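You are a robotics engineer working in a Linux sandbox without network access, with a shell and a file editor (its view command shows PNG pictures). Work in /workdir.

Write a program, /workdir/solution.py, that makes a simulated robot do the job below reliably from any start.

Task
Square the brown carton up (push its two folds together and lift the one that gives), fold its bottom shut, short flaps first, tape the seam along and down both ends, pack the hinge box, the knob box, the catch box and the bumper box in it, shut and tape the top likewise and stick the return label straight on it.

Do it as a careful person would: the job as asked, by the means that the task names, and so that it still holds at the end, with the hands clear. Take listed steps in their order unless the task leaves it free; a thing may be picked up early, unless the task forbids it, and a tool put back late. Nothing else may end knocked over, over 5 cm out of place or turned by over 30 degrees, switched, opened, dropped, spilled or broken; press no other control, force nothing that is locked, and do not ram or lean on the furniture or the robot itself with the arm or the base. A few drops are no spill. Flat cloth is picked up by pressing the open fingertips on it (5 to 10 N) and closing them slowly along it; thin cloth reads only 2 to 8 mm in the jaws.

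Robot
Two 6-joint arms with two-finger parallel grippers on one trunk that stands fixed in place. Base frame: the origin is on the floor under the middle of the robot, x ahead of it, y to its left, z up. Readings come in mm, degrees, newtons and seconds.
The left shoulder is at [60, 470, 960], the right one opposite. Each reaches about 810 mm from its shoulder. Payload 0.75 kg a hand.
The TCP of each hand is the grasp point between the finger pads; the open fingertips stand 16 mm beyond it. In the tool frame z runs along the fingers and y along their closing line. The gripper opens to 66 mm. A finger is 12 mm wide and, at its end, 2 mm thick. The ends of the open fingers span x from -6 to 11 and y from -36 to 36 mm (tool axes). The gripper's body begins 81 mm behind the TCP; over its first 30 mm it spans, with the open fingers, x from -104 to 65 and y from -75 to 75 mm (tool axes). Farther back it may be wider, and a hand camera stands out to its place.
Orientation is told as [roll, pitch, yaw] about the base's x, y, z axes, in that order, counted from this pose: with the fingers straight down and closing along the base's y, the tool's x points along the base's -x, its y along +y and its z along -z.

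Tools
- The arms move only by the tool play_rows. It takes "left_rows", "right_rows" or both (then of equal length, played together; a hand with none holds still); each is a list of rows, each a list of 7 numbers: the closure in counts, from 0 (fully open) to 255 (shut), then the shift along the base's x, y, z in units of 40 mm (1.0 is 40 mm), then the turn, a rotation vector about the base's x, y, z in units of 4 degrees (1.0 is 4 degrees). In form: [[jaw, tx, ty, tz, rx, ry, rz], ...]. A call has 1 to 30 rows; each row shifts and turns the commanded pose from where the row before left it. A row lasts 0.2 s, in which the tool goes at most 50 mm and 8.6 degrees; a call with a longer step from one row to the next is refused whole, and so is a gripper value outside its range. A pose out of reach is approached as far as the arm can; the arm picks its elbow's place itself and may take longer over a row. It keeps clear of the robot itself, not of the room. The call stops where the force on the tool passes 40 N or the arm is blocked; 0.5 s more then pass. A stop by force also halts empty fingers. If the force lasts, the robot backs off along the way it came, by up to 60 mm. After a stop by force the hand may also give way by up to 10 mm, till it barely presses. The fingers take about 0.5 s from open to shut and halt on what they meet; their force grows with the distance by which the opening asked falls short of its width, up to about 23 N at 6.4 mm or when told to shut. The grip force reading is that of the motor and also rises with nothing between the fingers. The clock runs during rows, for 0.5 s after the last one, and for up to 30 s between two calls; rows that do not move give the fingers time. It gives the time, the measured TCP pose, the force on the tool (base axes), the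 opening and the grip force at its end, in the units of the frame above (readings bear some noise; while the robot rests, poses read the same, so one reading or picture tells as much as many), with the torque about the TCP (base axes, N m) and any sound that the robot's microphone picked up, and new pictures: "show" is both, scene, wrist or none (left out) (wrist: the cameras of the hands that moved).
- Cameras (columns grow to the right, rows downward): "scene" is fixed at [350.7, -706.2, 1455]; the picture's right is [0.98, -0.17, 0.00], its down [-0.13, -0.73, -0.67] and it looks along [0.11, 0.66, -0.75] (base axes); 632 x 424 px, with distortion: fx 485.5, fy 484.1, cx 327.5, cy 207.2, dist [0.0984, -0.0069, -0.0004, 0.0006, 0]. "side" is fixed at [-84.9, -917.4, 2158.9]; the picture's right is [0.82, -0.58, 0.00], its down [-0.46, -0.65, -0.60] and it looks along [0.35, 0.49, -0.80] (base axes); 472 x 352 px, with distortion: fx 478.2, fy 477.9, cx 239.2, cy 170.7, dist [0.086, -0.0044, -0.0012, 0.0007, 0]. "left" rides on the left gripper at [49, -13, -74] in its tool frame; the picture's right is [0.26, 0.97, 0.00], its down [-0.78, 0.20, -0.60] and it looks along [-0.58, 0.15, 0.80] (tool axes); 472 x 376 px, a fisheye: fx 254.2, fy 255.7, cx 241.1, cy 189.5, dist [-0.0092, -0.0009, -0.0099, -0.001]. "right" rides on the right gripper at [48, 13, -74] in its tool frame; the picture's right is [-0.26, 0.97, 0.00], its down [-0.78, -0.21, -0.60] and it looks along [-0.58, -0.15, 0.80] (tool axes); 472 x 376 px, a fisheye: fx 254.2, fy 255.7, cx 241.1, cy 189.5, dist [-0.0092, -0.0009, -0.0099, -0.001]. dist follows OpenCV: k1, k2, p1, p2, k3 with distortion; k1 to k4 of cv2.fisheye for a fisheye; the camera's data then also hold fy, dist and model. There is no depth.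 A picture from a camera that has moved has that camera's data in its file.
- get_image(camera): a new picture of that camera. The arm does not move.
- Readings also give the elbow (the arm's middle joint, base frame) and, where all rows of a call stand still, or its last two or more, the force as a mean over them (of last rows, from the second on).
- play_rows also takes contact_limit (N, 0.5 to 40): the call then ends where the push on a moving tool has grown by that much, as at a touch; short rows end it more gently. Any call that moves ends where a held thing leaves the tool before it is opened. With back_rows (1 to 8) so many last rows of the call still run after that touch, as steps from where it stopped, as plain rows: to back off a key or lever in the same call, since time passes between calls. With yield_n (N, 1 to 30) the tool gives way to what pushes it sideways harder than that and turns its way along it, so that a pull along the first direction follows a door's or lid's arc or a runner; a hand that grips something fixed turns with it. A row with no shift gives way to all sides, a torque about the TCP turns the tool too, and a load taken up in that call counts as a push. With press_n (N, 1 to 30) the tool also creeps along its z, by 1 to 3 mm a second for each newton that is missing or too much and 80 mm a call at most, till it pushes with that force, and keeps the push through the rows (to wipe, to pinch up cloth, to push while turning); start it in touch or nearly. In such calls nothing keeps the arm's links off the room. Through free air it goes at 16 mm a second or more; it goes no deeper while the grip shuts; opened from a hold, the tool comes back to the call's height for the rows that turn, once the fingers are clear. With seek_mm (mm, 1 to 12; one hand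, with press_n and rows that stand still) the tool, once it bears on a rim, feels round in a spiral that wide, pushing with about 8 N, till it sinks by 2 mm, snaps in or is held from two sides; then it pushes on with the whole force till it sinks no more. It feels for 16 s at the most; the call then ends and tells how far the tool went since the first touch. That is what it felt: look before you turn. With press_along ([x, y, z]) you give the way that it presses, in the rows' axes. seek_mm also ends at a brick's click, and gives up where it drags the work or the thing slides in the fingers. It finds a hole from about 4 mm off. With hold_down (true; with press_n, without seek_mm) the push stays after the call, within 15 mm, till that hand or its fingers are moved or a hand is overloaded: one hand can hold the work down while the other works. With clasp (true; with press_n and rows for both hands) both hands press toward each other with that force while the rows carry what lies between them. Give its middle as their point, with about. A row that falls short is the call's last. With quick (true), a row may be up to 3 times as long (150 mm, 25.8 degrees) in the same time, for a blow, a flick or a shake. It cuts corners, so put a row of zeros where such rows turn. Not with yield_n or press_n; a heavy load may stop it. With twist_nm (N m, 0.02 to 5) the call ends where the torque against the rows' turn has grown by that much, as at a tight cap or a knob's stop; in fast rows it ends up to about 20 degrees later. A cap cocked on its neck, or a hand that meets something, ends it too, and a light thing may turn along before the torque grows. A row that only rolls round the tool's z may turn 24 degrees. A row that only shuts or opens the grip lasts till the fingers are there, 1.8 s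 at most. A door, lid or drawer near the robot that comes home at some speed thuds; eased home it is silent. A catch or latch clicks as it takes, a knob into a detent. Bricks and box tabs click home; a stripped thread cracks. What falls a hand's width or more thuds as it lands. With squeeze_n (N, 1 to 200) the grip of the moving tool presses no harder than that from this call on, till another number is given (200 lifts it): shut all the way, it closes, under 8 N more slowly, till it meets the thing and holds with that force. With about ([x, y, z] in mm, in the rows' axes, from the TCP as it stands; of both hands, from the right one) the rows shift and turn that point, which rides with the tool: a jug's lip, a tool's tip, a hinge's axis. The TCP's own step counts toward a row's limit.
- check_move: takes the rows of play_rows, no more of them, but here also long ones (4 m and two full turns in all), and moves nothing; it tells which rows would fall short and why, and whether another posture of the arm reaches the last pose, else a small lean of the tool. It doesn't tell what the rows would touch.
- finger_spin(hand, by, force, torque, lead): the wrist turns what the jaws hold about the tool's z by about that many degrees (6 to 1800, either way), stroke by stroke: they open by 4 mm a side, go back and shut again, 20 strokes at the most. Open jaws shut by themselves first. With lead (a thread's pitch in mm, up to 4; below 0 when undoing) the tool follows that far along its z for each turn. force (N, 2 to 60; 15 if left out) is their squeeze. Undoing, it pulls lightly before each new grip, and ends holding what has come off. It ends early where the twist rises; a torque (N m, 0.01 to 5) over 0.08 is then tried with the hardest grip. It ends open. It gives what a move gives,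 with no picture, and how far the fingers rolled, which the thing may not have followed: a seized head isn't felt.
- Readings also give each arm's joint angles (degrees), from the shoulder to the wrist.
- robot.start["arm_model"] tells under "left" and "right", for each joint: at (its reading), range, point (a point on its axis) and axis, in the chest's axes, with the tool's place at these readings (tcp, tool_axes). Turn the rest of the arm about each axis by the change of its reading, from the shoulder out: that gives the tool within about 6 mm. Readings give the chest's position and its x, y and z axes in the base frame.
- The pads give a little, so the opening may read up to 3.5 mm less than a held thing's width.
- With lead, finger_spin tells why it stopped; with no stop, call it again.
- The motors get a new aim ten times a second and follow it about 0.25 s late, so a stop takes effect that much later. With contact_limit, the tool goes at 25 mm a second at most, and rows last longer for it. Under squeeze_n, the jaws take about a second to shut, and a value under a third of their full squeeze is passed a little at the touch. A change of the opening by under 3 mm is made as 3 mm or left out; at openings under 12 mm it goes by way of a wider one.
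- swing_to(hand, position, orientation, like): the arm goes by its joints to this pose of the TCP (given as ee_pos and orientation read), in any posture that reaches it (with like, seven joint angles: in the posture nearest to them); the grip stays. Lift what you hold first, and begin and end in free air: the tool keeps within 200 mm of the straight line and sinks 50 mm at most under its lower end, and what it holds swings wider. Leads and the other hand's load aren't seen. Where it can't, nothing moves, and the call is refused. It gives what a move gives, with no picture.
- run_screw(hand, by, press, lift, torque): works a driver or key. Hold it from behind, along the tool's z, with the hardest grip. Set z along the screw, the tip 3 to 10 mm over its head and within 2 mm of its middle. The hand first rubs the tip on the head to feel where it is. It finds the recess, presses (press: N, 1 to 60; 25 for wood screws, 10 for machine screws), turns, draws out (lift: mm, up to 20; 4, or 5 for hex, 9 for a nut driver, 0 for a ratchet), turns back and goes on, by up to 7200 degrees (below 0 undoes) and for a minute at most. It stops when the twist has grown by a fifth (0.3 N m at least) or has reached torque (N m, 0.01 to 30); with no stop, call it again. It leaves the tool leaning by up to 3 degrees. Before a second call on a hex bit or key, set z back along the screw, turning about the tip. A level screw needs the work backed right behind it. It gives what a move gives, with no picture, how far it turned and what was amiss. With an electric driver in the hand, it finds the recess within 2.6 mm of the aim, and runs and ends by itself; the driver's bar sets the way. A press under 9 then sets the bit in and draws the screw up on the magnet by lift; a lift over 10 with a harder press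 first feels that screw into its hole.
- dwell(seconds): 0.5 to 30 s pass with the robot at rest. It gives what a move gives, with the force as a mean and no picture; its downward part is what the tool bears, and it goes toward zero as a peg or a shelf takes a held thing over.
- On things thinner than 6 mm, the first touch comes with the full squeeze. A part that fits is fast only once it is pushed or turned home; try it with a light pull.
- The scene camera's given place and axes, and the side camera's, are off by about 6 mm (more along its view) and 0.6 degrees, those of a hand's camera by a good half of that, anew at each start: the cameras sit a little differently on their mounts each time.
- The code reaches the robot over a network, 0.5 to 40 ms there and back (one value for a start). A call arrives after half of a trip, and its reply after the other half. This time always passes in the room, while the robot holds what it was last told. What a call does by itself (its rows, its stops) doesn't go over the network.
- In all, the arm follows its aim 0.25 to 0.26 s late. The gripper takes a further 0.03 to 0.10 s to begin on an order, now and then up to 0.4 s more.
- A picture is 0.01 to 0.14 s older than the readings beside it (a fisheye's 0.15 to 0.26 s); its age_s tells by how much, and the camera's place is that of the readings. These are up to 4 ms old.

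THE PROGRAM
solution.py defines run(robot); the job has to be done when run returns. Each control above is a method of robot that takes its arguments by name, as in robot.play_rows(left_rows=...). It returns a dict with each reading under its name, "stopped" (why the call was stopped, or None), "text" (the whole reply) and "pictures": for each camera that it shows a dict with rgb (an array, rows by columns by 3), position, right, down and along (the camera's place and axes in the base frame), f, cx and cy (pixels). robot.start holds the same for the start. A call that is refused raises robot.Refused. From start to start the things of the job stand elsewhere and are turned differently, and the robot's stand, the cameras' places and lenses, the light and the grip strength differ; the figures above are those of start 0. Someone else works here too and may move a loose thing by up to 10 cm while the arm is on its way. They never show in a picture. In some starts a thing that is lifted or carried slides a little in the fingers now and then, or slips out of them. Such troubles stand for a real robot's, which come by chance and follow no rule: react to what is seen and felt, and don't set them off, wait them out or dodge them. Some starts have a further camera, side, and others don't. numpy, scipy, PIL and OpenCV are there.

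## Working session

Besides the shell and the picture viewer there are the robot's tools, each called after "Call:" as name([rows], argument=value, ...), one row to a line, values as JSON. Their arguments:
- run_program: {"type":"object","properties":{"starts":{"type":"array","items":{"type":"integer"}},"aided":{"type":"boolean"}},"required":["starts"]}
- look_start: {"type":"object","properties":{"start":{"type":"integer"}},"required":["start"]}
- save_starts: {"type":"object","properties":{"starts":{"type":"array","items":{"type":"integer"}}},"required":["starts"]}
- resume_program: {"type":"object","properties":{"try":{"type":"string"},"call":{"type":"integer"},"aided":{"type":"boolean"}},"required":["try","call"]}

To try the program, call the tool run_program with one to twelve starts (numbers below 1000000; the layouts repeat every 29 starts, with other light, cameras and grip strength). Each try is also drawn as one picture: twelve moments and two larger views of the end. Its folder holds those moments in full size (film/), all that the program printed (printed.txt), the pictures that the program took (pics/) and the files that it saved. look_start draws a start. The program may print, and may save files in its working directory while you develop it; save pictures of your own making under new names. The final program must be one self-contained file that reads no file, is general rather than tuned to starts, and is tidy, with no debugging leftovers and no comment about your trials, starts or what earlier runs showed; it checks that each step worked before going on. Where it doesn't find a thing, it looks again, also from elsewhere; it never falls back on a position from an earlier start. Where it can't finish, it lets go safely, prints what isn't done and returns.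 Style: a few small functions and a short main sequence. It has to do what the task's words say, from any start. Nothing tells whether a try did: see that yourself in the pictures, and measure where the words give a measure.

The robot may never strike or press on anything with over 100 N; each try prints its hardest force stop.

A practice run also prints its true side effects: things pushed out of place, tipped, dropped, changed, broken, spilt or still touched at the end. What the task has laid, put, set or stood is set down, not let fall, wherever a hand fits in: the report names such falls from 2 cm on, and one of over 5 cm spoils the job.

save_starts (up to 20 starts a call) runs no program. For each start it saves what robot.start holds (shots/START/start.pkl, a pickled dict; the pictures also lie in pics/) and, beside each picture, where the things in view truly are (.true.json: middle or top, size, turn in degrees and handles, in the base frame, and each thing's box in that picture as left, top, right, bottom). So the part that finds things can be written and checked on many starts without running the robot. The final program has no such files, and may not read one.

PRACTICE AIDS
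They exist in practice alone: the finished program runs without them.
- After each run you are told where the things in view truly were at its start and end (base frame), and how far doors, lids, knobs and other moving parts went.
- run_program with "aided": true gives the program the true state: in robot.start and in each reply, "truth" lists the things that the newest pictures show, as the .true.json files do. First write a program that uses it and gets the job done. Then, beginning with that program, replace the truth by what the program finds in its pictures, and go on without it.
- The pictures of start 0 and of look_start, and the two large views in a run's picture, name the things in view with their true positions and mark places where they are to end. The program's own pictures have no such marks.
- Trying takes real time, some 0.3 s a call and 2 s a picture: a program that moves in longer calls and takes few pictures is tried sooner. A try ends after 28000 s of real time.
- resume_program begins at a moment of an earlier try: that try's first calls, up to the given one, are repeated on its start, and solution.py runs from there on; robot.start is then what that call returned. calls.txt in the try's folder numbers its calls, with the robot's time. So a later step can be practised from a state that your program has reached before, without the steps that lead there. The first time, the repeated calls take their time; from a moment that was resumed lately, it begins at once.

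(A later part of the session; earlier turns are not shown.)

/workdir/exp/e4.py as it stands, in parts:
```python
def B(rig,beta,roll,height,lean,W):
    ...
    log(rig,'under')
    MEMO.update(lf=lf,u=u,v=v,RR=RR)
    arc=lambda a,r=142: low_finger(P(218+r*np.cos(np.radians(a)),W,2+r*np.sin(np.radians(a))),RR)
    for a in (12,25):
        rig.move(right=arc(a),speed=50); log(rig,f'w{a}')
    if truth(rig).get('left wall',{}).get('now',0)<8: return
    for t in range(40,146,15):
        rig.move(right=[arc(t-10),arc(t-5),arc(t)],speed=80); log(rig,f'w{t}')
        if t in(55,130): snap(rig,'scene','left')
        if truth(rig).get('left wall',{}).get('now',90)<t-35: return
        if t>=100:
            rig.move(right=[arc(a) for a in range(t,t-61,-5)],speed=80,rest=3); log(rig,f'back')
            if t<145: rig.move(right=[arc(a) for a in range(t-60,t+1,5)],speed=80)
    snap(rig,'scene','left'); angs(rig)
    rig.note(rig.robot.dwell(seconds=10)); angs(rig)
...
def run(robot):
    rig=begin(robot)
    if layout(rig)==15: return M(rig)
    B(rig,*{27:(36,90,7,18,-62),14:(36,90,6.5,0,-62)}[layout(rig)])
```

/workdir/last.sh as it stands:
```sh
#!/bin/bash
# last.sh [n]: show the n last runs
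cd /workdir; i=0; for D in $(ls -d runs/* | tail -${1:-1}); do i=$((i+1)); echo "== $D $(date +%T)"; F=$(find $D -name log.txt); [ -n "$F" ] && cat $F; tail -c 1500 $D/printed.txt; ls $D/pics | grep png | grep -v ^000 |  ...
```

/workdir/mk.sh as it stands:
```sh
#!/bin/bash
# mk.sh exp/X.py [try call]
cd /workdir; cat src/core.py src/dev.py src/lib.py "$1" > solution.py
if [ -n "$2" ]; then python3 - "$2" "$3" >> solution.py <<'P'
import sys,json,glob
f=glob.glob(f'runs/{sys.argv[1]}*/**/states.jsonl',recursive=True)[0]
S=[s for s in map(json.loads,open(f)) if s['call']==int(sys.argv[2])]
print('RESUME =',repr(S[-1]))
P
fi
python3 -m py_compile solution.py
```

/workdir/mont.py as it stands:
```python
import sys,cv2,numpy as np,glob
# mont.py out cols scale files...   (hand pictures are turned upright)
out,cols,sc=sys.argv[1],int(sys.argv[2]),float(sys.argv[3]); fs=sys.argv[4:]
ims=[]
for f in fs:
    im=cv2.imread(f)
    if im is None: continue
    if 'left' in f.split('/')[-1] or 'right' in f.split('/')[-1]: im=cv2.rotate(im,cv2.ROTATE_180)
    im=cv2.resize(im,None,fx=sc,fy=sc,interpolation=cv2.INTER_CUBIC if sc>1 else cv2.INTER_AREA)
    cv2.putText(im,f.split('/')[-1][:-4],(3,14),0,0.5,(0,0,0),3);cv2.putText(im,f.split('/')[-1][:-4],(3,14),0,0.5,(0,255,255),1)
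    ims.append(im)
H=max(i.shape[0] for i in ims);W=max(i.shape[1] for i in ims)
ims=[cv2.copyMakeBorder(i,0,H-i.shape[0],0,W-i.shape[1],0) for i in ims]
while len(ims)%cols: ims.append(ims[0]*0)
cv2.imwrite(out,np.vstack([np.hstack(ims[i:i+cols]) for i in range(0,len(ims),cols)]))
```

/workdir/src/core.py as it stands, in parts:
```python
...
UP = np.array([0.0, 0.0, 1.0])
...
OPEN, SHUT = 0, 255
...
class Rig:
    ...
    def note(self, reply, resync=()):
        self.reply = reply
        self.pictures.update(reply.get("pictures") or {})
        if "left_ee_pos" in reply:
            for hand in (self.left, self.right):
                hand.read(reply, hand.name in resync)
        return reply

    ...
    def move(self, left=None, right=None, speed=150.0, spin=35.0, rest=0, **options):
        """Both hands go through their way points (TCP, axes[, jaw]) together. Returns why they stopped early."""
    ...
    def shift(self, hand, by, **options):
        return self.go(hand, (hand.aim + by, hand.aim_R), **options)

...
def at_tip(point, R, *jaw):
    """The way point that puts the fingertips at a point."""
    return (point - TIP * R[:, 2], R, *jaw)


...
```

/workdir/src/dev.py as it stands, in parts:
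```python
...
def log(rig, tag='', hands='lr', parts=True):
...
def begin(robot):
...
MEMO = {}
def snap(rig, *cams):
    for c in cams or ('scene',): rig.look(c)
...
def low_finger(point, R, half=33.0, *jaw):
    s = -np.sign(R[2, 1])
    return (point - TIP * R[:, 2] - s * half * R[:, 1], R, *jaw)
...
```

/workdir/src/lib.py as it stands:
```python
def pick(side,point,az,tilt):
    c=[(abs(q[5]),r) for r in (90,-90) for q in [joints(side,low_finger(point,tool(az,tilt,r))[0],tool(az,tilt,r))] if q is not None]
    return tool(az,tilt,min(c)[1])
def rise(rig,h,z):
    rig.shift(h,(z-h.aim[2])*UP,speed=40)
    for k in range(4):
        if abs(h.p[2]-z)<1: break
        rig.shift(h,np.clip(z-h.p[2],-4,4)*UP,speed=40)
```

```bash
cd /workdir && ./last.sh 2
```

```text
== runs/018_start14 18:30:12
[-75.  49.  83.  49.  47. -15.]
[sw] #1 l: tip 358,216,1036 e 0,-0,0 F 0,0,-0 w66 | r: tip 382,-254,874 e -2,1,-7 F 5,1,-2 w66 | lw=2 carton:458,-8,742 y-94 inside:413,-4,818 y-94
[sw] #2 l: tip 312,-8,853 e -3,3,-7 F 0,3,1 w66 | r: tip 382,-254,874 e -2,0,-7 F 4,2,-2 w66 | lw=2 carton:458,-8,742 y-94 inside:413,-4,818 y-94
[low] #3 l: tip 316,-12,758 e 0,-1,3 F -0,1,2 w0 | r: tip 387,-256,777 e 2,-1,1 F -1,-0,2 w66 | lw=2 carton:458,-8,742 y-94 inside:413,-4,818 y-94
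[felt] #13 l: tip 316,-10,739 e 1,1,4 F -6,14,15 w0 | r: tip 386,-254,763 e 1,1,4 F -13,-10,23 w66 | lw=2 carton:458,-8,742 y-94 inside:413,-4,818 y-94
[124.0, -141.3, -0.8] [384.7, -61.2, 1.9]
in [124.8, -133.7, 8.1] 8.8
in [123.6, -125.0, 7.1] 7.8
in [124.7, -115.0, 6.5] 7.2
pressed [126.0, -113.3, 2.9] 3.6
[] #20 l: tip 344,-14,743 e -0,-1,4 F -3,7,9 w0 | lw=2 carton:471,-13,742 y-96 inside:427,-8,818 y-96
R in [374.5, -67.8, 3.6] 1.7
R in [366.5, -68.6, 3.7] 1.8
R in [365.5, -67.1, 2.3] 0.3
[under] #24 l: tip 344,-15,743 e 0,-1,4 F -3,6,8 w0 | r: tip 387,-237,763 e 0,-3,-1 F -6,-7,7 w66 | lw=2 carton:472,-13,742 y-96 inside:427,-9,819 y-96
[w12] #25 l: tip 346,-14,743 e 2,-0,4 F -2,6,8 w0 | r: tip 394,-233,790 e 0,-4,-3 F -1,-3,-5 w66 | lw=12 carton:474,-11,742 y-95 inside:429,-7,819 y-95
[w25] #26 l: tip 347,-14,743 e 3,-0,4 F -3,6,7 w0 | r: tip 395,-223,820 e 1,-5,-3 F -0,-3,-4 w66 | lw=25 carton:474,-10,742 y-95 inside:430,-6,819 y-95
[w40] #27 l: tip 347,-14,743 e 3,-0,4 F -2,5,7 w0 | r: tip 399,-204,851 e 2,-6,-3 F 1,-4,-4 w66 | lw=39 carton:475,-9,742 y-95 inside:430,-6,819 y-95
[w55] #28 l: tip 351,-14,747 e 7,-1,7 F -4,10,15 w0 | r: tip 410,-191,870 e 10,-20,-9 F 4,-9,-9 w66 | lw=44 carton:479,-5,746 y-93 t2 inside:434,-1,822 y-93
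[w70] #31 l: tip 348,-15,742 e 4,-1,2 F -1,0,1 w0 | r: tip 410,-148,893 e 7,-9,-4 F -5,-1,-0 w66 | lw=32 rbf=2 carton:500,28,762 y-99 t11 inside:458,49,838 y-99
024_left 033_scene 034_left 
== runs/018_start27 18:30:12
[-77.  59.  63.  49.  50. -32.]
[sw] #1 l: tip 445,288,993 e 0,0,-0 F -0,0,-1 w66 | r: tip 443,-309,875 e -2,0,-6 F 3,0,0 w66 | lw=2 carton:456,-51,742 y-80 inside:412,-59,818 y-80
[sw] #2 l: tip 314,-85,849 e -5,5,-11 F -3,8,1 w66 | r: tip 443,-309,875 e -3,0,-6 F 3,-0,0 w66 | lw=2 carton:456,-51,742 y-80 inside:412,-59,818 y-80
[low] #3 l: tip 316,-89,756 e -2,1,1 F -2,4,2 w0 | r: tip 449,-308,778 e 3,1,2 F 2,-1,2 w66 | lw=2 carton:456,-51,742 y-80 inside:412,-59,818 y-80
[felt] #12 l: tip 319,-94,752 e 1,-4,7 F -4,10,9 w0 | r: tip 445,-308,758 e -1,0,5 F -10,-6,16 w65 | lw=2 carton:456,-51,742 y-80 inside:412,-59,818 y-80
[128.7, -142.0, 11.5] [384.9, -63.0, -3.0]
in [125.7, -132.0, 20.6] 9.0
in [126.5, -125.2, 19.1] 7.5
in [127.7, -117.6, 19.1] 7.5
pressed [129.0, -116.3, 14.5] 2.9
[] #19 l: tip 344,-90,755 e -1,-4,5 F -3,9,7 w0 | lw=2 carton:469,-54,742 y-82 inside:424,-60,819 y-82
R in [375.7, -66.3, -0.5] 2.7
R in [367.4, -67.5, -1.3] 2.0
R in [365.8, -65.9, -1.6] 1.7
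[under] #23 l: tip 345,-90,754 e -1,-5,5 F -3,6,6 w0 | r: tip 443,-292,760 e 0,-6,1 F 3,-3,1 w66 | lw=2 carton:469,-54,742 y-82 inside:425,-61,819 y-82
[w12] #24 l: tip 346,-90,754 e 0,-4,5 F -3,5,6 w0 | r: tip 445,-287,789 e -0,-4,-4 F 2,0,-5 w66 | lw=13 carton:470,-53,742 y-81 inside:427,-60,819 y-81
[w25] #25 l: tip 346,-90,754 e 0,-4,5 F -3,6,7 w0 | r: tip 444,-278,820 e -0,-5,-3 F 0,-2,-6 w66 | lw=25 carton:470,-53,744 y-81 inside:426,-60,821 y-81
[w40] #26 l: tip 346,-90,754 e 0,-4,5 F -2,5,6 w0 | r: tip 442,-258,852 e 0,-5,-3 F 0,-1,-6 w66 | lw=40 rbf=2 carton:470,-53,744 y-81 inside:426,-59,821 y-81
[w55] #27 l: tip 346,-90,755 e 0,-5,5 F -3,7,10 w0 | r: tip 440,-238,874 e 2,-12,-5 F 2,-4,-8 w66 | fbf=-2 lbf=6 lw=50 rbf=4 carton:471,-52,746 y-81 t1 inside:426,-59,822 y-81
[w70] #30 l: tip 347,-88,751 e 2,-3,2 F -3,3,4 w0 | r: tip 431,-198,894 e -2,-4,-3 F 1,-2,-4 w66 | lw=26 rbf=3 carton:473,-22,772 y-80 t16 inside:428,-9,847 y-80
023_left 032_scene 033_left 
```

```bash
cd /workdir && python3 mont.py v/m.png 2 1 P1/032_scene.png P1/033_scene.png P1/034_left.png P2/032_scene.png P2/033_left.png 2>/dev/null || python3 mont.py v/m.png 2 1 P1/033_scene.png P1/034_left.png P2/032_scene.png P2/033_left.png
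```

```text
(no output)
```

View /workdir/v/m.png

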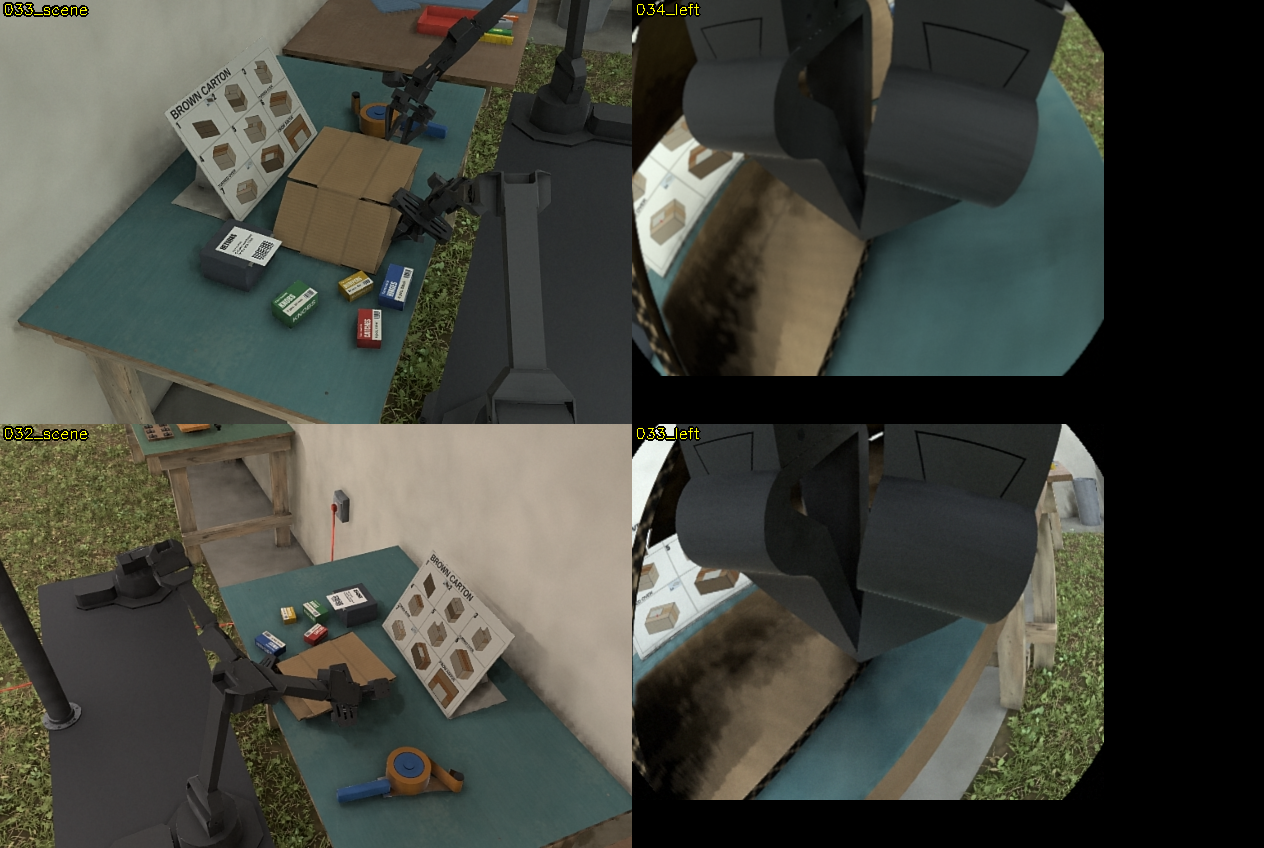

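```bash
cd /workdir && sed -i 's/{27:(36,90,7,18,-62),14:(36,90,6.5,0,-62)}/{27:(45,90,7,12,-62),14:(45,90,6.5,0,-62)}/; s/-142/-137/g; s/-115-/-113-/; s/if t in(55,130)/if t in(130,)/' exp/e4.py && ./mk.sh exp/e4.py
```

```text
(no output)
```

Call:
run_program(starts=[27,14], aided=true)

```text
start 27: the program ran to its end; ended at 21 s after 23 calls; force stops 0; side effects: return carton front bottom is still touched; picture: runs/019_start27/film.png
truly, at the start (base frame, mm): brown carton middle [456.0, -51.0, 742.0], turned -80.0 degrees; hinge box middle [383.0, 134.0, 755.0], turned 113.0 degrees; brown carton inside top [412.0, -59.0, 818.0], turned -80.0 degrees; knob box middle [572.0, 221.0, 760.0], turned -78.0 degrees; catch box middle [533.0, 123.0, 754.0], turned -151.0 degrees; bumper box middle [485.0, 248.0, 752.0], turned -98.0 degrees; return label middle [668.0, 186.0, 815.0], turned -90.0 degrees; brown carton back bottom flap middle [393.0, -214.0, 751.0], turned to 0.0 degrees (shut 90.0, open 0.0); brown carton front bottom flap middle [368.0, -66.0, 742.0], turned to 0.0 degrees (shut 90.0, open 0.0); brown carton left bottom flap middle [366.0, -31.0, 748.0], turned to 0.0 degrees (shut 90.0, open 0.0); brown carton right bottom flap middle [403.0, -248.0, 744.0], turned to -0.0 degrees (shut 90.0, open 0.0); brown carton back wall middle [481.0, -199.0, 751.0], turned to 178.0 degrees (shut 90.0, open 0.0); brown carton left wall middle [450.0, -17.0, 748.0], turned to 2.0 degrees (shut 90.0, open 0.0); brown carton right wall middle [487.0, -234.0, 744.0], turned to 2.0 degrees (shut 90.0, open 0.0); label feeder middle [694.0, 186.0, 777.0], turned -90.0 degrees; brown carton back top flap middle [569.0, -184.0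, 751.0], turned to 0.0 degrees (shut 90.0, open 0.0)
truly, at the end (base frame, mm): brown carton middle [474.0, -41.0, 745.0], turned -81.0 degrees; hinge box middle [383.0, 134.0, 755.0], turned 113.0 degrees; brown carton inside top [432.0, -49.0, 823.0], turned -81.0 degrees; knob box middle [572.0, 221.0, 760.0], turned -78.0 degrees; catch box middle [533.0, 123.0, 754.0], turned -151.0 degrees; bumper box middle [485.0, 248.0, 752.0], turned -98.0 degrees; return label middle [668.0, 186.0, 815.0], turned -90.0 degrees; brown carton front bottom flap middle [386.0, -55.0, 747.0], turned to 0.0 degrees (shut 90.0, open 0.0); brown carton left bottom flap middle [385.0, -20.0, 754.0], turned to 0.4 degrees (shut 90.0, open 0.0); brown carton back bottom flap middle [410.0, -203.0, 755.0], turned to -0.8 degrees (shut 90.0, open 0.0); brown carton back wall middle [498.0, -189.0, 752.0], turned to 178.0 degrees (shut 90.0, open 0.0); brown carton left wall middle [469.0, -6.0, 752.0], turned to 2.0 degrees (shut 90.0, open 0.0); brown carton back top flap middle [585.0, -175.0, 751.0], turned to -0.3 degrees (shut 90.0, open 0.0); blue tape gun middle [516.0, -453.0, 769.0], turned -8.0 degrees; brown carton front top flap middle [562.0, -27.0, 744.0], turned to 0.6 degrees (shut 90.0, open 0.0); brown carton left top flap middle [553.0, 7.0, 750.0], turned to -0.2 degrees (shut 90.0, open 0.0)
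truly, parts that move: brown carton back bottom flap turns from 90 (shut) to 0 (open) degrees: 0 at the start, -0.8 to 0 on the way, -0.8 at the end; brown carton front bottom flap turns from 90 (shut) to 0 (open) degrees: 0 at the start, -2.7 to 0 on the way, 0 at the end; brown carton left bottom flap turns from 90 (shut) to 0 (open) degrees: 0 at the start, 0 to 3 on the way, 0.4 at the end; brown carton right bottom flap turns from 90 (shut) to 0 (open) degrees: -0 at the start, -0 to 1.2 on the way, 1.2 at the end; brown carton back wall turns from 90 (shut) to 0 (open) degrees: 178 at the start, 178 to 178 on the way, 178 at the end; brown carton left wall turns from 90 (shut) to 0 (open) degrees: 2 at the start, 2 to 2 on the way, 2 at the end; brown carton right wall turns from 90 (shut) to 0 (open) degrees: 2 at the start, 2 to 2 on the way, 2 at the end; brown carton back top flap turns from 90 (shut) to 0 (open) degrees: 0 at the start, -0.3 to 0 on the way, -0.3 at the end

start 14: the program ran to its end; ended at 68 s after 48 calls; force stops 2, the hardest at 53 N; side effects: return carton right bottom is still touched; return carton front bottom is still touched; picture: runs/019_start14/film.png
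truly, at the start (base frame, mm): brown carton middle [458.0, -8.0, 742.0], turned -94.0 degrees; hinge box middle [306.0, 136.0, 755.0], turned -89.0 degrees; brown carton inside top [413.0, -4.0, 818.0], turned -94.0 degrees; knob box middle [482.0, 251.0, 760.0], turned -111.0 degrees; catch box middle [328.0, 253.0, 754.0], turned -74.0 degrees; bumper box middle [385.0, 160.0, 752.0], turned -125.0 degrees; return label middle [610.0, 182.0, 815.0], turned -94.0 degrees; brown carton front bottom flap middle [369.0, -1.0, 742.0], turned to 0.0 degrees (shut 90.0, open 0.0); brown carton left bottom flap middle [376.0, 34.0, 748.0], turned to 0.0 degrees (shut 90.0, open 0.0); brown carton back bottom flap middle [358.0, -150.0, 751.0], turned to 0.0 degrees (shut 90.0, open 0.0); brown carton left wall middle [460.0, 27.0, 748.0], turned to 2.0 degrees (shut 90.0, open 0.0); brown carton back wall middle [446.0, -157.0, 751.0], turned to 178.0 degrees (shut 90.0, open 0.0); brown carton left top flap middle [545.0, 21.0, 748.0], turned to 0.0 degrees (shut 90.0, open 0.0); brown carton front top flap middle [546.0, -14.0, 742.0], turned to 0.0 degrees (shut 90.0, open 0.0); brown carton back top flap middle [535.0, -164.0, 751.0], turned to 0.0 degrees (shut 90.0, open 0.0); label feeder middle [636.0, 181.0, 777.0], turned -94.0 degrees
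truly, at the end (base frame, mm): brown carton middle [478.0, -17.0, 751.0], turned -103.0 degrees; hinge box middle [306.0, 136.0, 755.0], turned -89.0 degrees; brown carton inside top [429.0, -6.0, 824.0], turned -103.0 degrees; knob box middle [482.0, 251.0, 760.0], turned -111.0 degrees; catch box middle [328.0, 253.0, 754.0], turned -74.0 degrees; bumper box middle [390.0, 175.0, 752.0], turned -120.0 degrees; return label middle [612.0, 185.0, 815.0], turned -94.0 degrees; brown carton front bottom flap middle [391.0, 3.0, 744.0], turned to -0.4 degrees (shut 90.0, open 0.0); brown carton right bottom flap middle [379.0, -53.0, 800.0], turned to 2.9 degrees (shut 90.0, open 0.0); brown carton back bottom flap middle [409.0, 108.0, 854.0], turned to -0.1 degrees (shut 90.0, open 0.0); brown carton right wall middle [461.0, -73.0, 807.0], turned to 135.0 degrees (shut 90.0, open 0.0); brown carton back wall middle [495.0, 88.0, 860.0], turned to 45.0 degrees (shut 90.0, open 0.0); brown carton right top flap middle [543.0, -93.0, 812.0], turned to -0.0 degrees (shut 90.0, open 0.0); brown carton back top flap middle [581.0, 68.0, 871.0], turned to -7.3 degrees (shut 90.0, open 0.0); brown carton left bottom flap middle [429.0, 162.0, 799.0], turned to 1.4 degrees (shut 90.0, open 0.0); brown carton left wall middle [512.0, 143.0, 804.0], turned to 135.0 degrees (shut 90.0, open 0.0)
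truly, parts that move: brown carton front bottom flap turns from 90 (shut) to 0 (open) degrees: 0 at the start, -1.6 to 0.1 on the way, -0.4 at the end; brown carton left bottom flap turns from 90 (shut) to 0 (open) degrees: 0 at the start, -0.2 to 1.4 on the way, 1.4 at the end; brown carton back bottom flap turns from 90 (shut) to 0 (open) degrees: 0 at the start, -0.1 to 0 on the way, -0.1 at the end; brown carton left wall turns from 90 (shut) to 0 (open) degrees: 2 at the start, 2 to 135 on the way, 135 at the end; brown carton back wall turns from 90 (shut) to 0 (open) degrees: 178 at the start, 45 to 178 on the way, 45 at the end; brown carton left top flap turns from 90 (shut) to 0 (open) degrees: 0 at the start, 0 to 10.5 on the way, 10.5 at the end; brown carton front top flap turns from 90 (shut) to 0 (open) degrees: 0 at the start, 0 to 0.2 on the way, 0.2 at the end; brown carton back top flap turns from 90 (shut) to 0 (open) degrees: 0 at the start, -13.1 to 0 on the way, -7.3 at the end
```

```bash
cd /workdir && ./last.sh 2
```

```text
== runs/019_start14 18:35:35
[-77.  50.  85.  63.  50. -28.]
[sw] #1 l: tip 358,216,1036 e 0,-0,0 F 0,0,-0 w66 | r: tip 382,-254,874 e -3,1,-7 F 5,1,-2 w66 | lw=2 carton:458,-8,742 y-94 inside:413,-4,818 y-94
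[sw] #2 l: tip 318,-10,856 e -2,1,-4 F 1,-0,2 w66 | r: tip 381,-254,874 e -3,1,-7 F 4,2,-2 w66 | lw=2 carton:458,-8,742 y-94 inside:413,-4,818 y-94
[low] #3 l: tip 319,-9,755 e -1,3,0 F -2,5,2 w0 | r: tip 385,-255,777 e 1,0,1 F -1,-0,2 w66 | lw=2 carton:458,-8,742 y-94 inside:413,-4,818 y-94
[felt] #13 l: tip 321,-15,739 e 1,-3,4 F -1,5,4 w0 | r: tip 387,-256,763 e 2,-1,4 F -17,-13,28 w66 | lw=2 carton:458,-8,742 y-94 inside:413,-4,818 y-94
[127.9, -135.7, -0.7] [386.6, -60.3, 2.2]
in [126.9, -127.6, 6.1] 6.6
in [127.3, -122.2, 5.3] 5.8
in [126.6, -111.5, 5.9] 6.4
pressed [128.4, -110.5, 2.9] 3.4
[] #22 l: tip 346,-17,743 e 2,-3,9 F -3,6,8 w0 | lw=2 carton:475,-13,742 y-97 inside:430,-8,819 y-97
R in [375.2, -68.0, 3.7] 1.6
R in [368.5, -68.7, 3.0] 0.9
R in [365.1, -65.9, 3.0] 0.8
[under] #26 l: tip 347,-17,743 e 2,-4,9 F -2,5,6 w0 | r: tip 389,-235,764 e 2,-4,-1 F -3,-5,2 w66 | lw=2 carton:475,-13,742 y-97 inside:431,-8,819 y-97
[w12] #27 l: tip 349,-16,743 e 5,-3,9 F -0,5,6 w0 | r: tip 396,-232,790 e 2,-4,-3 F -0,-2,-6 w66 | lw=12 carton:478,-10,742 y-96 inside:433,-5,819 y-96
[w25] #28 l: tip 349,-16,743 e 5,-3,9 F -2,5,6 w0 | r: tip 398,-222,822 e 2,-4,-1 F -1,-3,-6 w66 | lw=25 carton:478,-9,742 y-95 inside:434,-5,819 y-95
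[w40] #29 l: tip 350,-16,743 e 5,-3,9 F -1,5,6 w0 | r: tip 401,-203,853 e 3,-5,-1 F 0,-3,-5 w66 | lw=40 carton:478,-9,742 y-95 inside:434,-5,819 y-95
[w55] #30 l: tip 350,-16,743 e 5,-3,9 F -1,3,7 w0 | r: tip 403,-175,878 e 2,-4,-1 F 1,-2,-2 w66 | lw=55 carton:478,-9,742 y-95 inside:434,-5,819 y-95
[w70] #31 l: tip 350,-16,743 e 6,-3,9 F -1,5,7 w0 | r: tip 406,-142,896 e 1,-4,-1 F -5,-5,0 w66 | lw=70 carton:479,-9,742 y-95 inside:434,-5,818 y-95
[w85] #32 l: tip 350,-16,743 e 6,-3,9 F -2,4,6 w0 | r: tip 410,-106,903 e 1,-4,-1 F -4,-5,1 w66 | lw=86 carton:479,-8,742 y-95 inside:434,-5,818 y-95
[w100] #33 l: tip 350,-16,743 e 6,-3,9 F -2,5,7 w0 | r: tip 414,-68,902 e -0,-2,-1 F -4,-5,0 w66 | lw=101 carton:479,-8,742 y-95 inside:434,-5,818 y-95
[back] #34 l: tip 350,-16,743 e 6,-3,9 F -1,4,7 w0 | r: tip 399,-198,853 e 1,0,-1 F 1,0,2 w66 | lw=42 carton:479,-9,742 y-95 inside:434,-5,818 y-95
[w115] #36 l: tip 350,-17,743 e 5,-3,9 F -1,2,7 w0 | r: tip 417,-34,889 e -1,-4,-3 F -5,-7,3 w66 | ltf=6 lw=116 carton:478,-10,742 y-95 inside:434,-6,819 y-95
[back] #37 l: tip 350,-17,743 e 5,-3,9 F -1,3,8 w0 | r: tip 400,-170,879 e -1,0,-0 F 5,3,-2 w66 | lw=57 carton:478,-10,742 y-95 inside:434,-6,818 y-95
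[w130] #39 l: tip 347,-19,743 e 3,-6,9 F -1,3,4 w0 | r: tip 413,1,869 e -8,0,-3 F -12,-13,5 w66 | Ktf=-6 fbf=-2 ltf=10 lw=135 carton:475,-21,752 y-99 t4 inside:426,-13,826 y-99
[back] #42 l: tip 348,-19,743 e 3,-6,9 F -1,2,7 w0 | r: tip 405,-139,895 e -0,-1,-2 F 4,3,-1 w66 | lw=75 carton:476,-21,742 y-99 inside:432,-14,818 y-99
  #44 STOP stopped in row 3 (right hand): the force on the tool passed its limit at 53 N (the readings are from after the
[w145] #44 l: tip 351,-16,743 e 0,0,0 F -0,1,2 w0 | r: tip 422,3,868 e 0,0,0 F 1,-0,4 w66 | Ktf=-12 lw=135 rbf=3 carton:478,-21,748 y-101 t2 inside:432,-11,823 y-101
  #45 STOP stopped in row 4 (right hand): the force on the tool passed its limit at 41 N (the readings are from after the
[back] #45 l: tip 352,-16,744 e 0,0,0 F 0,-1,2 w0 | r: tip 422,9,868 e 0,0,0 F -4,-3,5 w66 | Ktf=-13 lw=135 rbf=3 carton:477,-16,748 y-103 t3 inside:430,-6,823 y-103
     {'fbf': -0.6, 'rbf': 3.2, 'Kbf': -0.1, 'rw': 135.0, 'Kw': 45.0, 'rtf': -0.0, 'Ktf': -13.0, 'lbf': 1.4, 'lw': 135.0}
     {'fbf': -0.4, 'rbf': 2.9, 'Kbf': -0.1, 'rw': 135.0, 'Kw': 45.0, 'rtf': -0.0, 'Ktf': -7.3, 'lbf': 1.4, 'lw': 135.0}
026_left 047_scene 048_left 054_scene 055_left 
== runs/019_start27 18:35:35
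[-79.  66.  52.  53.  63. -30.]
[sw] #1 l: tip 445,288,993 e 0,0,-0 F -0,0,-1 w66 | r: tip 444,-309,876 e -1,0,-5 F 2,0,0 w66 | rw=2 carton:456,-51,742 y-80 inside:412,-59,818 y-80
[sw] #2 l: tip 318,-85,850 e -5,4,-10 F -3,9,1 w66 | r: tip 444,-309,876 e -2,-0,-5 F 2,0,1 w66 | lw=2 carton:456,-51,742 y-80 inside:412,-59,818 y-80
[low] #3 l: tip 321,-88,754 e -2,1,-0 F -3,11,4 w0 | r: tip 446,-309,777 e 1,-0,1 F -1,-1,3 w66 | lw=2 carton:456,-51,742 y-80 inside:412,-59,818 y-80
[felt] #11 l: tip 323,-93,754 e -0,-3,7 F -4,10,8 w0 | r: tip 447,-309,758 e 1,-0,5 F -9,-4,15 w65 | lw=2 carton:456,-51,742 y-80 inside:412,-59,818 y-80
[128.5, -137.8, 14.4] [386.0, -61.4, -2.7]
in [125.1, -127.3, 21.1] 6.6
in [125.5, -124.0, 21.4] 6.9
in [128.3, -115.0, 22.9] 8.4
pressed [130.6, -111.5, 24.3] 9.6
[] #17 l: tip 349,-90,764 e 0,-5,11 F -6,10,10 w0 | lw=2 carton:470,-55,742 y-82 inside:425,-62,818 y-82
R in [374.4, -67.5, -0.7] 2.3
R in [367.6, -67.4, -1.2] 1.8
R in [365.7, -66.6, -1.4] 1.5
[under] #21 l: tip 349,-91,764 e 1,-6,11 F -4,9,9 w0 | r: tip 444,-293,760 e 2,-6,-0 F 4,-2,-4 w66 | lw=2 carton:470,-55,742 y-82 inside:426,-62,818 y-82
[w12] #22 l: tip 349,-91,765 e -0,-6,11 F -3,3,10 w0 | r: tip 450,-291,790 e 2,-7,-2 F 0,-3,-6 w66 | fbf=-3 lbf=3 lw=2 carton:455,-53,808 y-79 t30 inside:379,-67,852 y-79
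[w25] #23 l: tip 350,-88,757 e 1,-4,4 F -0,2,1 w0 | r: tip 447,-274,822 e 0,-1,-1 F 0,0,-3 w66 | lw=2 carton:474,-41,745 y-81 t1 inside:432,-49,823 y-81
021_left 
```

```bash
cd /workdir && tail -12 runs/019_start14/calls.txt | cut -c1-150; cat > exp/e5.py <<'E'
def run(robot):
    rig=begin(robot); L,R=rig.left,rig.right
    lf,u,v,RR=(MEMO[k] for k in('lf','u','v','RR'))
    P=lambda s,w,z: lf+s*u+w*v+z*UP
    arc=lambda a,r=142: low_finger(P(218+r*np.cos(np.radians(a)),-62,2+r*np.sin(np.radians(a))),RR)
    log(rig,'start')
    rig.move(right=[arc(a) for a in range(110,29,-10)],speed=80); log(rig,'back')
    for k in range(3): rig.note(rig.robot.dwell(seconds=2)); log(rig,'dwell')
    rig.move(right=[arc(a) for a in range(30,111,10)],speed=80); log(rig,'110')
    rig.note(rig.robot.dwell(seconds=30)); log(rig,'dwell')
    rig.move(right=[arc(a) for a in range(110,29,-10)],speed=80); log(rig,'back')
    rig.note(rig.robot.dwell(seconds=3)); log(rig,'dwell'); snap(rig,'scene')
E
./mk.sh exp/e5.py 019_start14 39
```

```text
37 43.4 s play_rows
38 46.6 s play_rows
39 47.7 s play_rows
40 47.8 s get_image
41 47.8 s get_image
42 51.6 s play_rows
43 54.7 s play_rows
44 55.7 s play_rows
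45 57.2 s play_rows
46 57.2 s get_image
47 57.2 s get_image
48 67.8 s dwell
```

Call:
resume_program(try="019_start14", call=39, aided=true)

```text
start 14: the program ran to its end; ended at 102 s after 9 calls; force stops 0; side effects: return carton front bottom is still touched; picture: runs/020_start14/film.png
truly, at the start (base frame, mm): brown carton middle [458.0, -8.0, 742.0], turned -94.0 degrees; hinge box middle [306.0, 136.0, 755.0], turned -89.0 degrees; brown carton inside top [413.0, -4.0, 818.0], turned -94.0 degrees; knob box middle [482.0, 251.0, 760.0], turned -111.0 degrees; catch box middle [328.0, 253.0, 754.0], turned -74.0 degrees; bumper box middle [385.0, 160.0, 752.0], turned -125.0 degrees; return label middle [610.0, 182.0, 815.0], turned -94.0 degrees; brown carton front bottom flap middle [369.0, -1.0, 742.0], turned to 0.0 degrees (shut 90.0, open 0.0); brown carton left bottom flap middle [376.0, 34.0, 748.0], turned to 0.0 degrees (shut 90.0, open 0.0); brown carton back bottom flap middle [358.0, -150.0, 751.0], turned to 0.0 degrees (shut 90.0, open 0.0); brown carton left wall middle [460.0, 27.0, 748.0], turned to 2.0 degrees (shut 90.0, open 0.0); brown carton back wall middle [446.0, -157.0, 751.0], turned to 178.0 degrees (shut 90.0, open 0.0); brown carton left top flap middle [545.0, 21.0, 748.0], turned to 0.0 degrees (shut 90.0, open 0.0); brown carton front top flap middle [546.0, -14.0, 742.0], turned to 0.0 degrees (shut 90.0, open 0.0); brown carton back top flap middle [535.0, -164.0, 751.0], turned to 0.0 degrees (shut 90.0, open 0.0); label feeder middle [636.0, 181.0, 777.0], turned -94.0 degrees
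truly, at the end (base frame, mm): brown carton middle [479.0, -8.0, 742.0], turned -94.0 degrees; hinge box middle [306.0, 136.0, 755.0], turned -89.0 degrees; brown carton inside top [435.0, -4.0, 818.0], turned -94.0 degrees; knob box middle [482.0, 251.0, 760.0], turned -111.0 degrees; catch box middle [328.0, 253.0, 754.0], turned -74.0 degrees; bumper box middle [387.0, 163.0, 752.0], turned -123.0 degrees; return label middle [610.0, 182.0, 815.0], turned -94.0 degrees; brown carton front bottom flap middle [391.0, -1.0, 742.0], turned to -0.0 degrees (shut 90.0, open 0.0); brown carton right bottom flap middle [385.0, -132.0, 815.0], turned to 1.5 degrees (shut 90.0, open 0.0); brown carton right wall middle [469.0, -140.0, 815.0], turned to 73.8 degrees (shut 90.0, open 0.0); brown carton left bottom flap middle [402.0, 89.0, 816.0], turned to 0.3 degrees (shut 90.0, open 0.0); brown carton back bottom flap middle [388.0, -42.0, 890.0], turned to -0.0 degrees (shut 90.0, open 0.0); brown carton right top flap middle [554.0, -147.0, 815.0], turned to -0.0 degrees (shut 90.0, open 0.0); brown carton left wall middle [487.0, 83.0, 816.0], turned to 73.8 degrees (shut 90.0, open 0.0); brown carton back wall middle [476.0, -49.0, 890.0], turned to 106.2 degrees (shut 90.0, open 0.0); brown carton front top flap middle [568.0, -15.0, 742.0], turned to 0.2 degrees (shut 90.0, open 0.0)
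truly, parts that move: brown carton front bottom flap turns from 90 (shut) to 0 (open) degrees: 0 at the start, -1.6 to 0.3 on the way, -0 at the end; brown carton left bottom flap turns from 90 (shut) to 0 (open) degrees: 0 at the start, -0.2 to 0.4 on the way, 0.3 at the end; brown carton back bottom flap turns from 90 (shut) to 0 (open) degrees: 0 at the start, -0.1 to 0 on the way, -0 at the end; brown carton left wall turns from 90 (shut) to 0 (open) degrees: 2 at the start, 2 to 135 on the way, 73.8 at the end; brown carton back wall turns from 90 (shut) to 0 (open) degrees: 178 at the start, 45 to 178 on the way, 106.2 at the end; brown carton left top flap turns from 90 (shut) to 0 (open) degrees: 0 at the start, 0 to 10.5 on the way, 1.3 at the end; brown carton front top flap turns from 90 (shut) to 0 (open) degrees: 0 at the start, 0 to 0.2 on the way, 0.2 at the end; brown carton back top flap turns from 90 (shut) to 0 (open) degrees: 0 at the start, -6.1 to 0 on the way, -1.1 at the end
```

```bash
cd /workdir && ./last.sh 1
```

```text
== runs/020_start14 18:39:45
[start] #39 l: tip 347,-19,743 e 3,-6,9 F 0,1,5 w0 | r: tip 414,1,869 e -8,-0,-3 F -12,-13,5 w66 | Ktf=-6 fbf=-2 ltf=10 lw=135 carton:475,-21,752 y-99 t4 inside:426,-13,826 y-99
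[back] #40 l: tip 350,-17,743 e 6,-3,9 F -2,5,6 w0 | r: tip 409,-221,846 e 12,-9,12 F -2,-9,14 w66 | lw=54 carton:479,-7,742 y-95 inside:435,-4,818 y-95
[dwell] #41 l: tip 350,-17,743 e 6,-3,9 F -1,3,8 w0 | r: tip 409,-223,843 e 13,-11,9 F -1,-9,13 w66 | lw=53 carton:479,-7,742 y-94 inside:435,-3,818 y-94
[dwell] #42 l: tip 350,-17,743 e 6,-3,9 F -2,3,8 w0 | r: tip 401,-217,837 e 4,-5,2 F 2,-2,3 w66 | lw=48 carton:479,-7,742 y-94 inside:435,-3,818 y-94
[dwell] #43 l: tip 350,-17,743 e 6,-3,9 F -2,3,9 w0 | r: tip 399,-216,836 e 2,-4,2 F 2,-0,2 w66 | lw=47 carton:479,-7,742 y-94 inside:435,-3,818 y-94
[110] #44 l: tip 350,-17,743 e 6,-3,9 F 0,2,7 w0 | r: tip 418,-46,893 e 2,-4,-3 F -4,-6,2 w66 | ltf=4 lw=111 carton:479,-7,742 y-94 inside:435,-3,819 y-94
[dwell] #45 l: tip 350,-17,743 e 6,-4,9 F 0,2,6 w0 | r: tip 421,-43,894 e 4,-1,-3 F -1,-3,-0 w66 | ltf=4 lw=112 carton:479,-8,742 y-94 inside:435,-4,819 y-94
[back] #46 l: tip 351,-17,743 e 6,-4,9 F -1,2,7 w0 | r: tip 398,-210,835 e 1,2,1 F 1,2,1 w66 | lw=74 carton:479,-8,742 y-94 inside:435,-4,818 y-94
[dwell] #47 l: tip 351,-17,743 e 6,-4,9 F -0,2,7 w0 | r: tip 396,-211,834 e 0,1,-1 F 0,-0,1 w66 | lw=74 carton:479,-8,742 y-94 inside:435,-4,818 y-94
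061_scene 
```

```bash
cd /workdir && cat > exp/e5.py <<'E'
def run(robot):
    rig=begin(robot); L,R=rig.left,rig.right
    lf,u,v,RR=(MEMO[k] for k in('lf','u','v','RR'))
    P=lambda s,w,z: lf+s*u+w*v+z*UP
    arc=lambda a,r=142: low_finger(P(218+r*np.cos(np.radians(a)),-62,2+r*np.sin(np.radians(a))),RR)
    log(rig,'start')
    def off():
        rig.move(right=low_finger(P(300,-62,135),RR),speed=80); log(rig,'off')
        rig.note(rig.robot.dwell(seconds=3)); log(rig,'dwell','')
    off()
    for t,d in((110,0),(110,10),(118,0),(124,0)):
        rig.move(right=[arc(a,135) for a in (80,90,100,t)],speed=80); log(rig,t)
        if d: rig.note(rig.robot.dwell(seconds=d)); log(rig,'dwell','')
        off()
    rig.note(rig.robot.dwell(seconds=30)); log(rig,'dwell','')
    rig.shift(L,25*UP); rig.shift(L,-30*v+80*UP); log(rig,'free'); snap(rig,'scene')
E
./mk.sh exp/e5.py 019_start14 33
```

```text
(no output)
```

Call:
resume_program(try="019_start14", call=33, aided=true)

```text
start 14: the program ran to its end; ended at 115 s after 19 calls; force stops 0; side effects: none; picture: runs/021_start14/film.png
truly, at the start (base frame, mm): brown carton middle [458.0, -8.0, 742.0], turned -94.0 degrees; hinge box middle [306.0, 136.0, 755.0], turned -89.0 degrees; brown carton inside top [413.0, -4.0, 818.0], turned -94.0 degrees; knob box middle [482.0, 251.0, 760.0], turned -111.0 degrees; catch box middle [328.0, 253.0, 754.0], turned -74.0 degrees; bumper box middle [385.0, 160.0, 752.0], turned -125.0 degrees; return label middle [610.0, 182.0, 815.0], turned -94.0 degrees; brown carton front bottom flap middle [369.0, -1.0, 742.0], turned to 0.0 degrees (shut 90.0, open 0.0); brown carton left bottom flap middle [376.0, 34.0, 748.0], turned to 0.0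 degrees (shut 90.0, open 0.0); brown carton back bottom flap middle [358.0, -150.0, 751.0], turned to 0.0 degrees (shut 90.0, open 0.0); brown carton left wall middle [460.0, 27.0, 748.0], turned to 2.0 degrees (shut 90.0, open 0.0); brown carton back wall middle [446.0, -157.0, 751.0], turned to 178.0 degrees (shut 90.0, open 0.0); brown carton left top flap middle [545.0, 21.0, 748.0], turned to 0.0 degrees (shut 90.0, open 0.0); brown carton front top flap middle [546.0, -14.0, 742.0], turned to 0.0 degrees (shut 90.0, open 0.0); brown carton back top flap middle [535.0, -164.0, 751.0], turned to 0.0 degrees (shut 90.0, open 0.0); label feeder middle [636.0, 181.0, 777.0], turned -94.0 degrees
truly, at the end (base frame, mm): brown carton middle [478.0, -9.0, 742.0], turned -95.0 degrees; hinge box middle [306.0, 136.0, 755.0], turned -89.0 degrees; brown carton inside top [434.0, -5.0, 819.0], turned -95.0 degrees; knob box middle [482.0, 251.0, 760.0], turned -111.0 degrees; catch box middle [328.0, 253.0, 754.0], turned -74.0 degrees; bumper box middle [385.0, 160.0, 752.0], turned -125.0 degrees; return label middle [610.0, 182.0, 815.0], turned -94.0 degrees; brown carton back bottom flap middle [380.0, -118.0, 839.0], turned to -0.2 degrees (shut 90.0, open 0.0); brown carton back wall middle [468.0, -126.0, 839.0], turned to 141.7 degrees (shut 90.0, open 0.0); brown carton left bottom flap middle [398.0, 51.0, 792.0], turned to -0.2 degrees (shut 90.0, open 0.0); brown carton right bottom flap middle [379.0, -170.0, 789.0], turned to 1.2 degrees (shut 90.0, open 0.0); brown carton front bottom flap middle [390.0, -1.0, 742.0], turned to -0.2 degrees (shut 90.0, open 0.0); brown carton right wall middle [463.0, -179.0, 789.0], turned to 38.3 degrees (shut 90.0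, open 0.0); brown carton back top flap middle [557.0, -134.0, 839.0], turned to 0.0 degrees (shut 90.0, open 0.0); brown carton left wall middle [483.0, 43.0, 792.0], turned to 38.3 degrees (shut 90.0, open 0.0); brown carton right top flap middle [548.0, -186.0, 789.0], turned to -0.0 degrees (shut 90.0, open 0.0)
truly, parts that move: brown carton front bottom flap turns from 90 (shut) to 0 (open) degrees: 0 at the start, -0.5 to 0 on the way, -0.2 at the end; brown carton left bottom flap turns from 90 (shut) to 0 (open) degrees: 0 at the start, -0.2 to 0.1 on the way, -0.2 at the end; brown carton back bottom flap turns from 90 (shut) to 0 (open) degrees: 0 at the start, -0.3 to 0 on the way, -0.2 at the end; brown carton left wall turns from 90 (shut) to 0 (open) degrees: 2 at the start, 2 to 101.2 on the way, 38.3 at the end; brown carton back wall turns from 90 (shut) to 0 (open) degrees: 178 at the start, 78.8 to 178 on the way, 141.7 at the end; brown carton left top flap turns from 90 (shut) to 0 (open) degrees: 0 at the start, 0 to 0 on the way, 0 at the end; brown carton front top flap turns from 90 (shut) to 0 (open) degrees: 0 at the start, 0 to 0.2 on the way, 0.2 at the end; brown carton back top flap turns from 90 (shut) to 0 (open) degrees: 0 at the start, 0 to 0 on the way, 0 at the end
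```

```bash
cd /workdir && ./last.sh 1
```

```text
== runs/021_start14 18:43:33
[start] #33 l: tip 350,-16,743 e 6,-3,9 F -1,4,8 w0 | r: tip 414,-68,902 e 0,-3,-1 F -4,-5,-0 w66 | lw=101 carton:479,-8,742 y-95 inside:434,-5,818 y-95
[off] #34 l: tip 350,-16,743 e 6,-3,9 F -1,4,8 w0 | r: tip 401,-172,896 e -1,-0,0 F 5,4,-1 w66 | lw=41 carton:479,-9,742 y-95 inside:434,-5,819 y-95
[dwell] #35 lw=39 carton:479,-9,742 y-95 inside:434,-5,819 y-95
[110] #36 l: tip 350,-17,743 e 6,-3,9 F -1,4,7 w0 | r: tip 413,-45,888 e -3,-1,-2 F -4,-4,0 w66 | lw=39 carton:479,-9,742 y-95 inside:434,-5,819 y-95
[off] #37 l: tip 350,-17,743 e 6,-3,9 F -1,4,8 w0 | r: tip 401,-171,896 e -0,1,-0 F 4,3,-2 w66 | lw=39 carton:479,-9,742 y-95 inside:434,-5,819 y-95
[dwell] #38 lw=39 carton:479,-9,742 y-95 inside:434,-5,819 y-95
[110] #39 l: tip 350,-17,743 e 6,-3,9 F -1,3,7 w0 | r: tip 415,-45,889 e -2,-1,-1 F -4,-4,-0 w66 | lw=39 carton:479,-9,742 y-95 inside:434,-5,819 y-95
[dwell] #40 lw=39 carton:479,-9,742 y-95 inside:435,-5,819 y-95
[off] #41 l: tip 350,-17,743 e 6,-3,9 F 0,2,7 w0 | r: tip 403,-172,896 e 2,-0,-1 F 5,2,-2 w66 | lw=39 carton:479,-9,742 y-95 inside:435,-5,819 y-95
[dwell] #42 lw=39 carton:479,-9,742 y-95 inside:435,-5,819 y-95
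[118] #43 l: tip 350,-17,743 e 6,-3,9 F -0,2,7 w0 | r: tip 417,-29,881 e -2,-2,-1 F -3,-4,0 w66 | lw=39 carton:479,-9,742 y-95 inside:435,-5,819 y-95
[off] #44 l: tip 350,-17,743 e 6,-3,9 F -0,2,7 w0 | r: tip 403,-173,895 e 2,-1,-1 F 4,3,-2 w66 | lw=39 carton:479,-9,742 y-95 inside:435,-5,819 y-95
[dwell] #45 lw=39 carton:479,-9,742 y-95 inside:435,-5,819 y-95
[124] #46 l: tip 350,-17,743 e 6,-4,9 F 0,2,8 w0 | r: tip 418,-15,873 e -2,-0,-2 F -4,-5,1 w66 | lw=39 carton:479,-9,742 y-95 inside:435,-5,819 y-95
[off] #47 l: tip 351,-17,743 e 6,-4,9 F -0,2,7 w0 | r: tip 402,-173,897 e 1,-1,0 F 5,3,-2 w66 | lw=39 carton:479,-9,742 y-95 inside:435,-5,819 y-95
[dwell] #48 lw=39 carton:479,-9,742 y-95 inside:435,-5,819 y-95
[dwell] #49 lw=39 carton:479,-10,742 y-95 inside:435,-6,819 y-95
[free] #51 l: tip 313,-13,839 e -1,-4,-0 F 1,-6,-2 w0 | r: tip 400,-174,898 e -1,-3,2 F 0,0,-0 w66 | lw=38 carton:478,-9,742 y-95 inside:434,-5,819 y-95
067_scene 
```

```bash
cd /workdir && cat > exp/e5.py <<'E'
def run(robot):
    rig=begin(robot); L,R=rig.left,rig.right
    lf,u,v,RR=(MEMO[k] for k in('lf','u','v','RR'))
    P=lambda s,w,z: lf+s*u+w*v+z*UP
    arc=lambda a,r=120: at_tip(P(218+r*np.cos(np.radians(a)),-50,2+r*np.sin(np.radians(a))),RR,SHUT)
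    def off():
        rig.move(right=[arc(a) for a in (100,85,70,55,40,25)],speed=80); log(rig,'off','r')
        rig.note(rig.robot.dwell(seconds=3)); log(rig,'dwell','')
    rig.move(right=low_finger(P(380,-62,135),RR),speed=80); rig.move(right=[at_tip(P(400,-50,80),RR,SHUT),arc(25)]); log(rig,'go','r')
    for t,d in((110,0),(110,3),(110,10),(110,30),(122,0),(122,10),(122,30)):
        rig.move(right=[arc(a) for a in (40,55,70,85,100,t)],speed=80); log(rig,t,'r')
        if d: rig.note(rig.robot.dwell(seconds=d)); log(rig,f'held {d}','')
        off()
    rig.note(rig.robot.dwell(seconds=30)); log(rig,'dwell','')
    rig.shift(L,25*UP); rig.shift(L,-30*v+80*UP); log(rig,'free'); snap(rig,'scene')
E
./mk.sh exp/e5.py 019_start14 33
```

```text
(no output)
```

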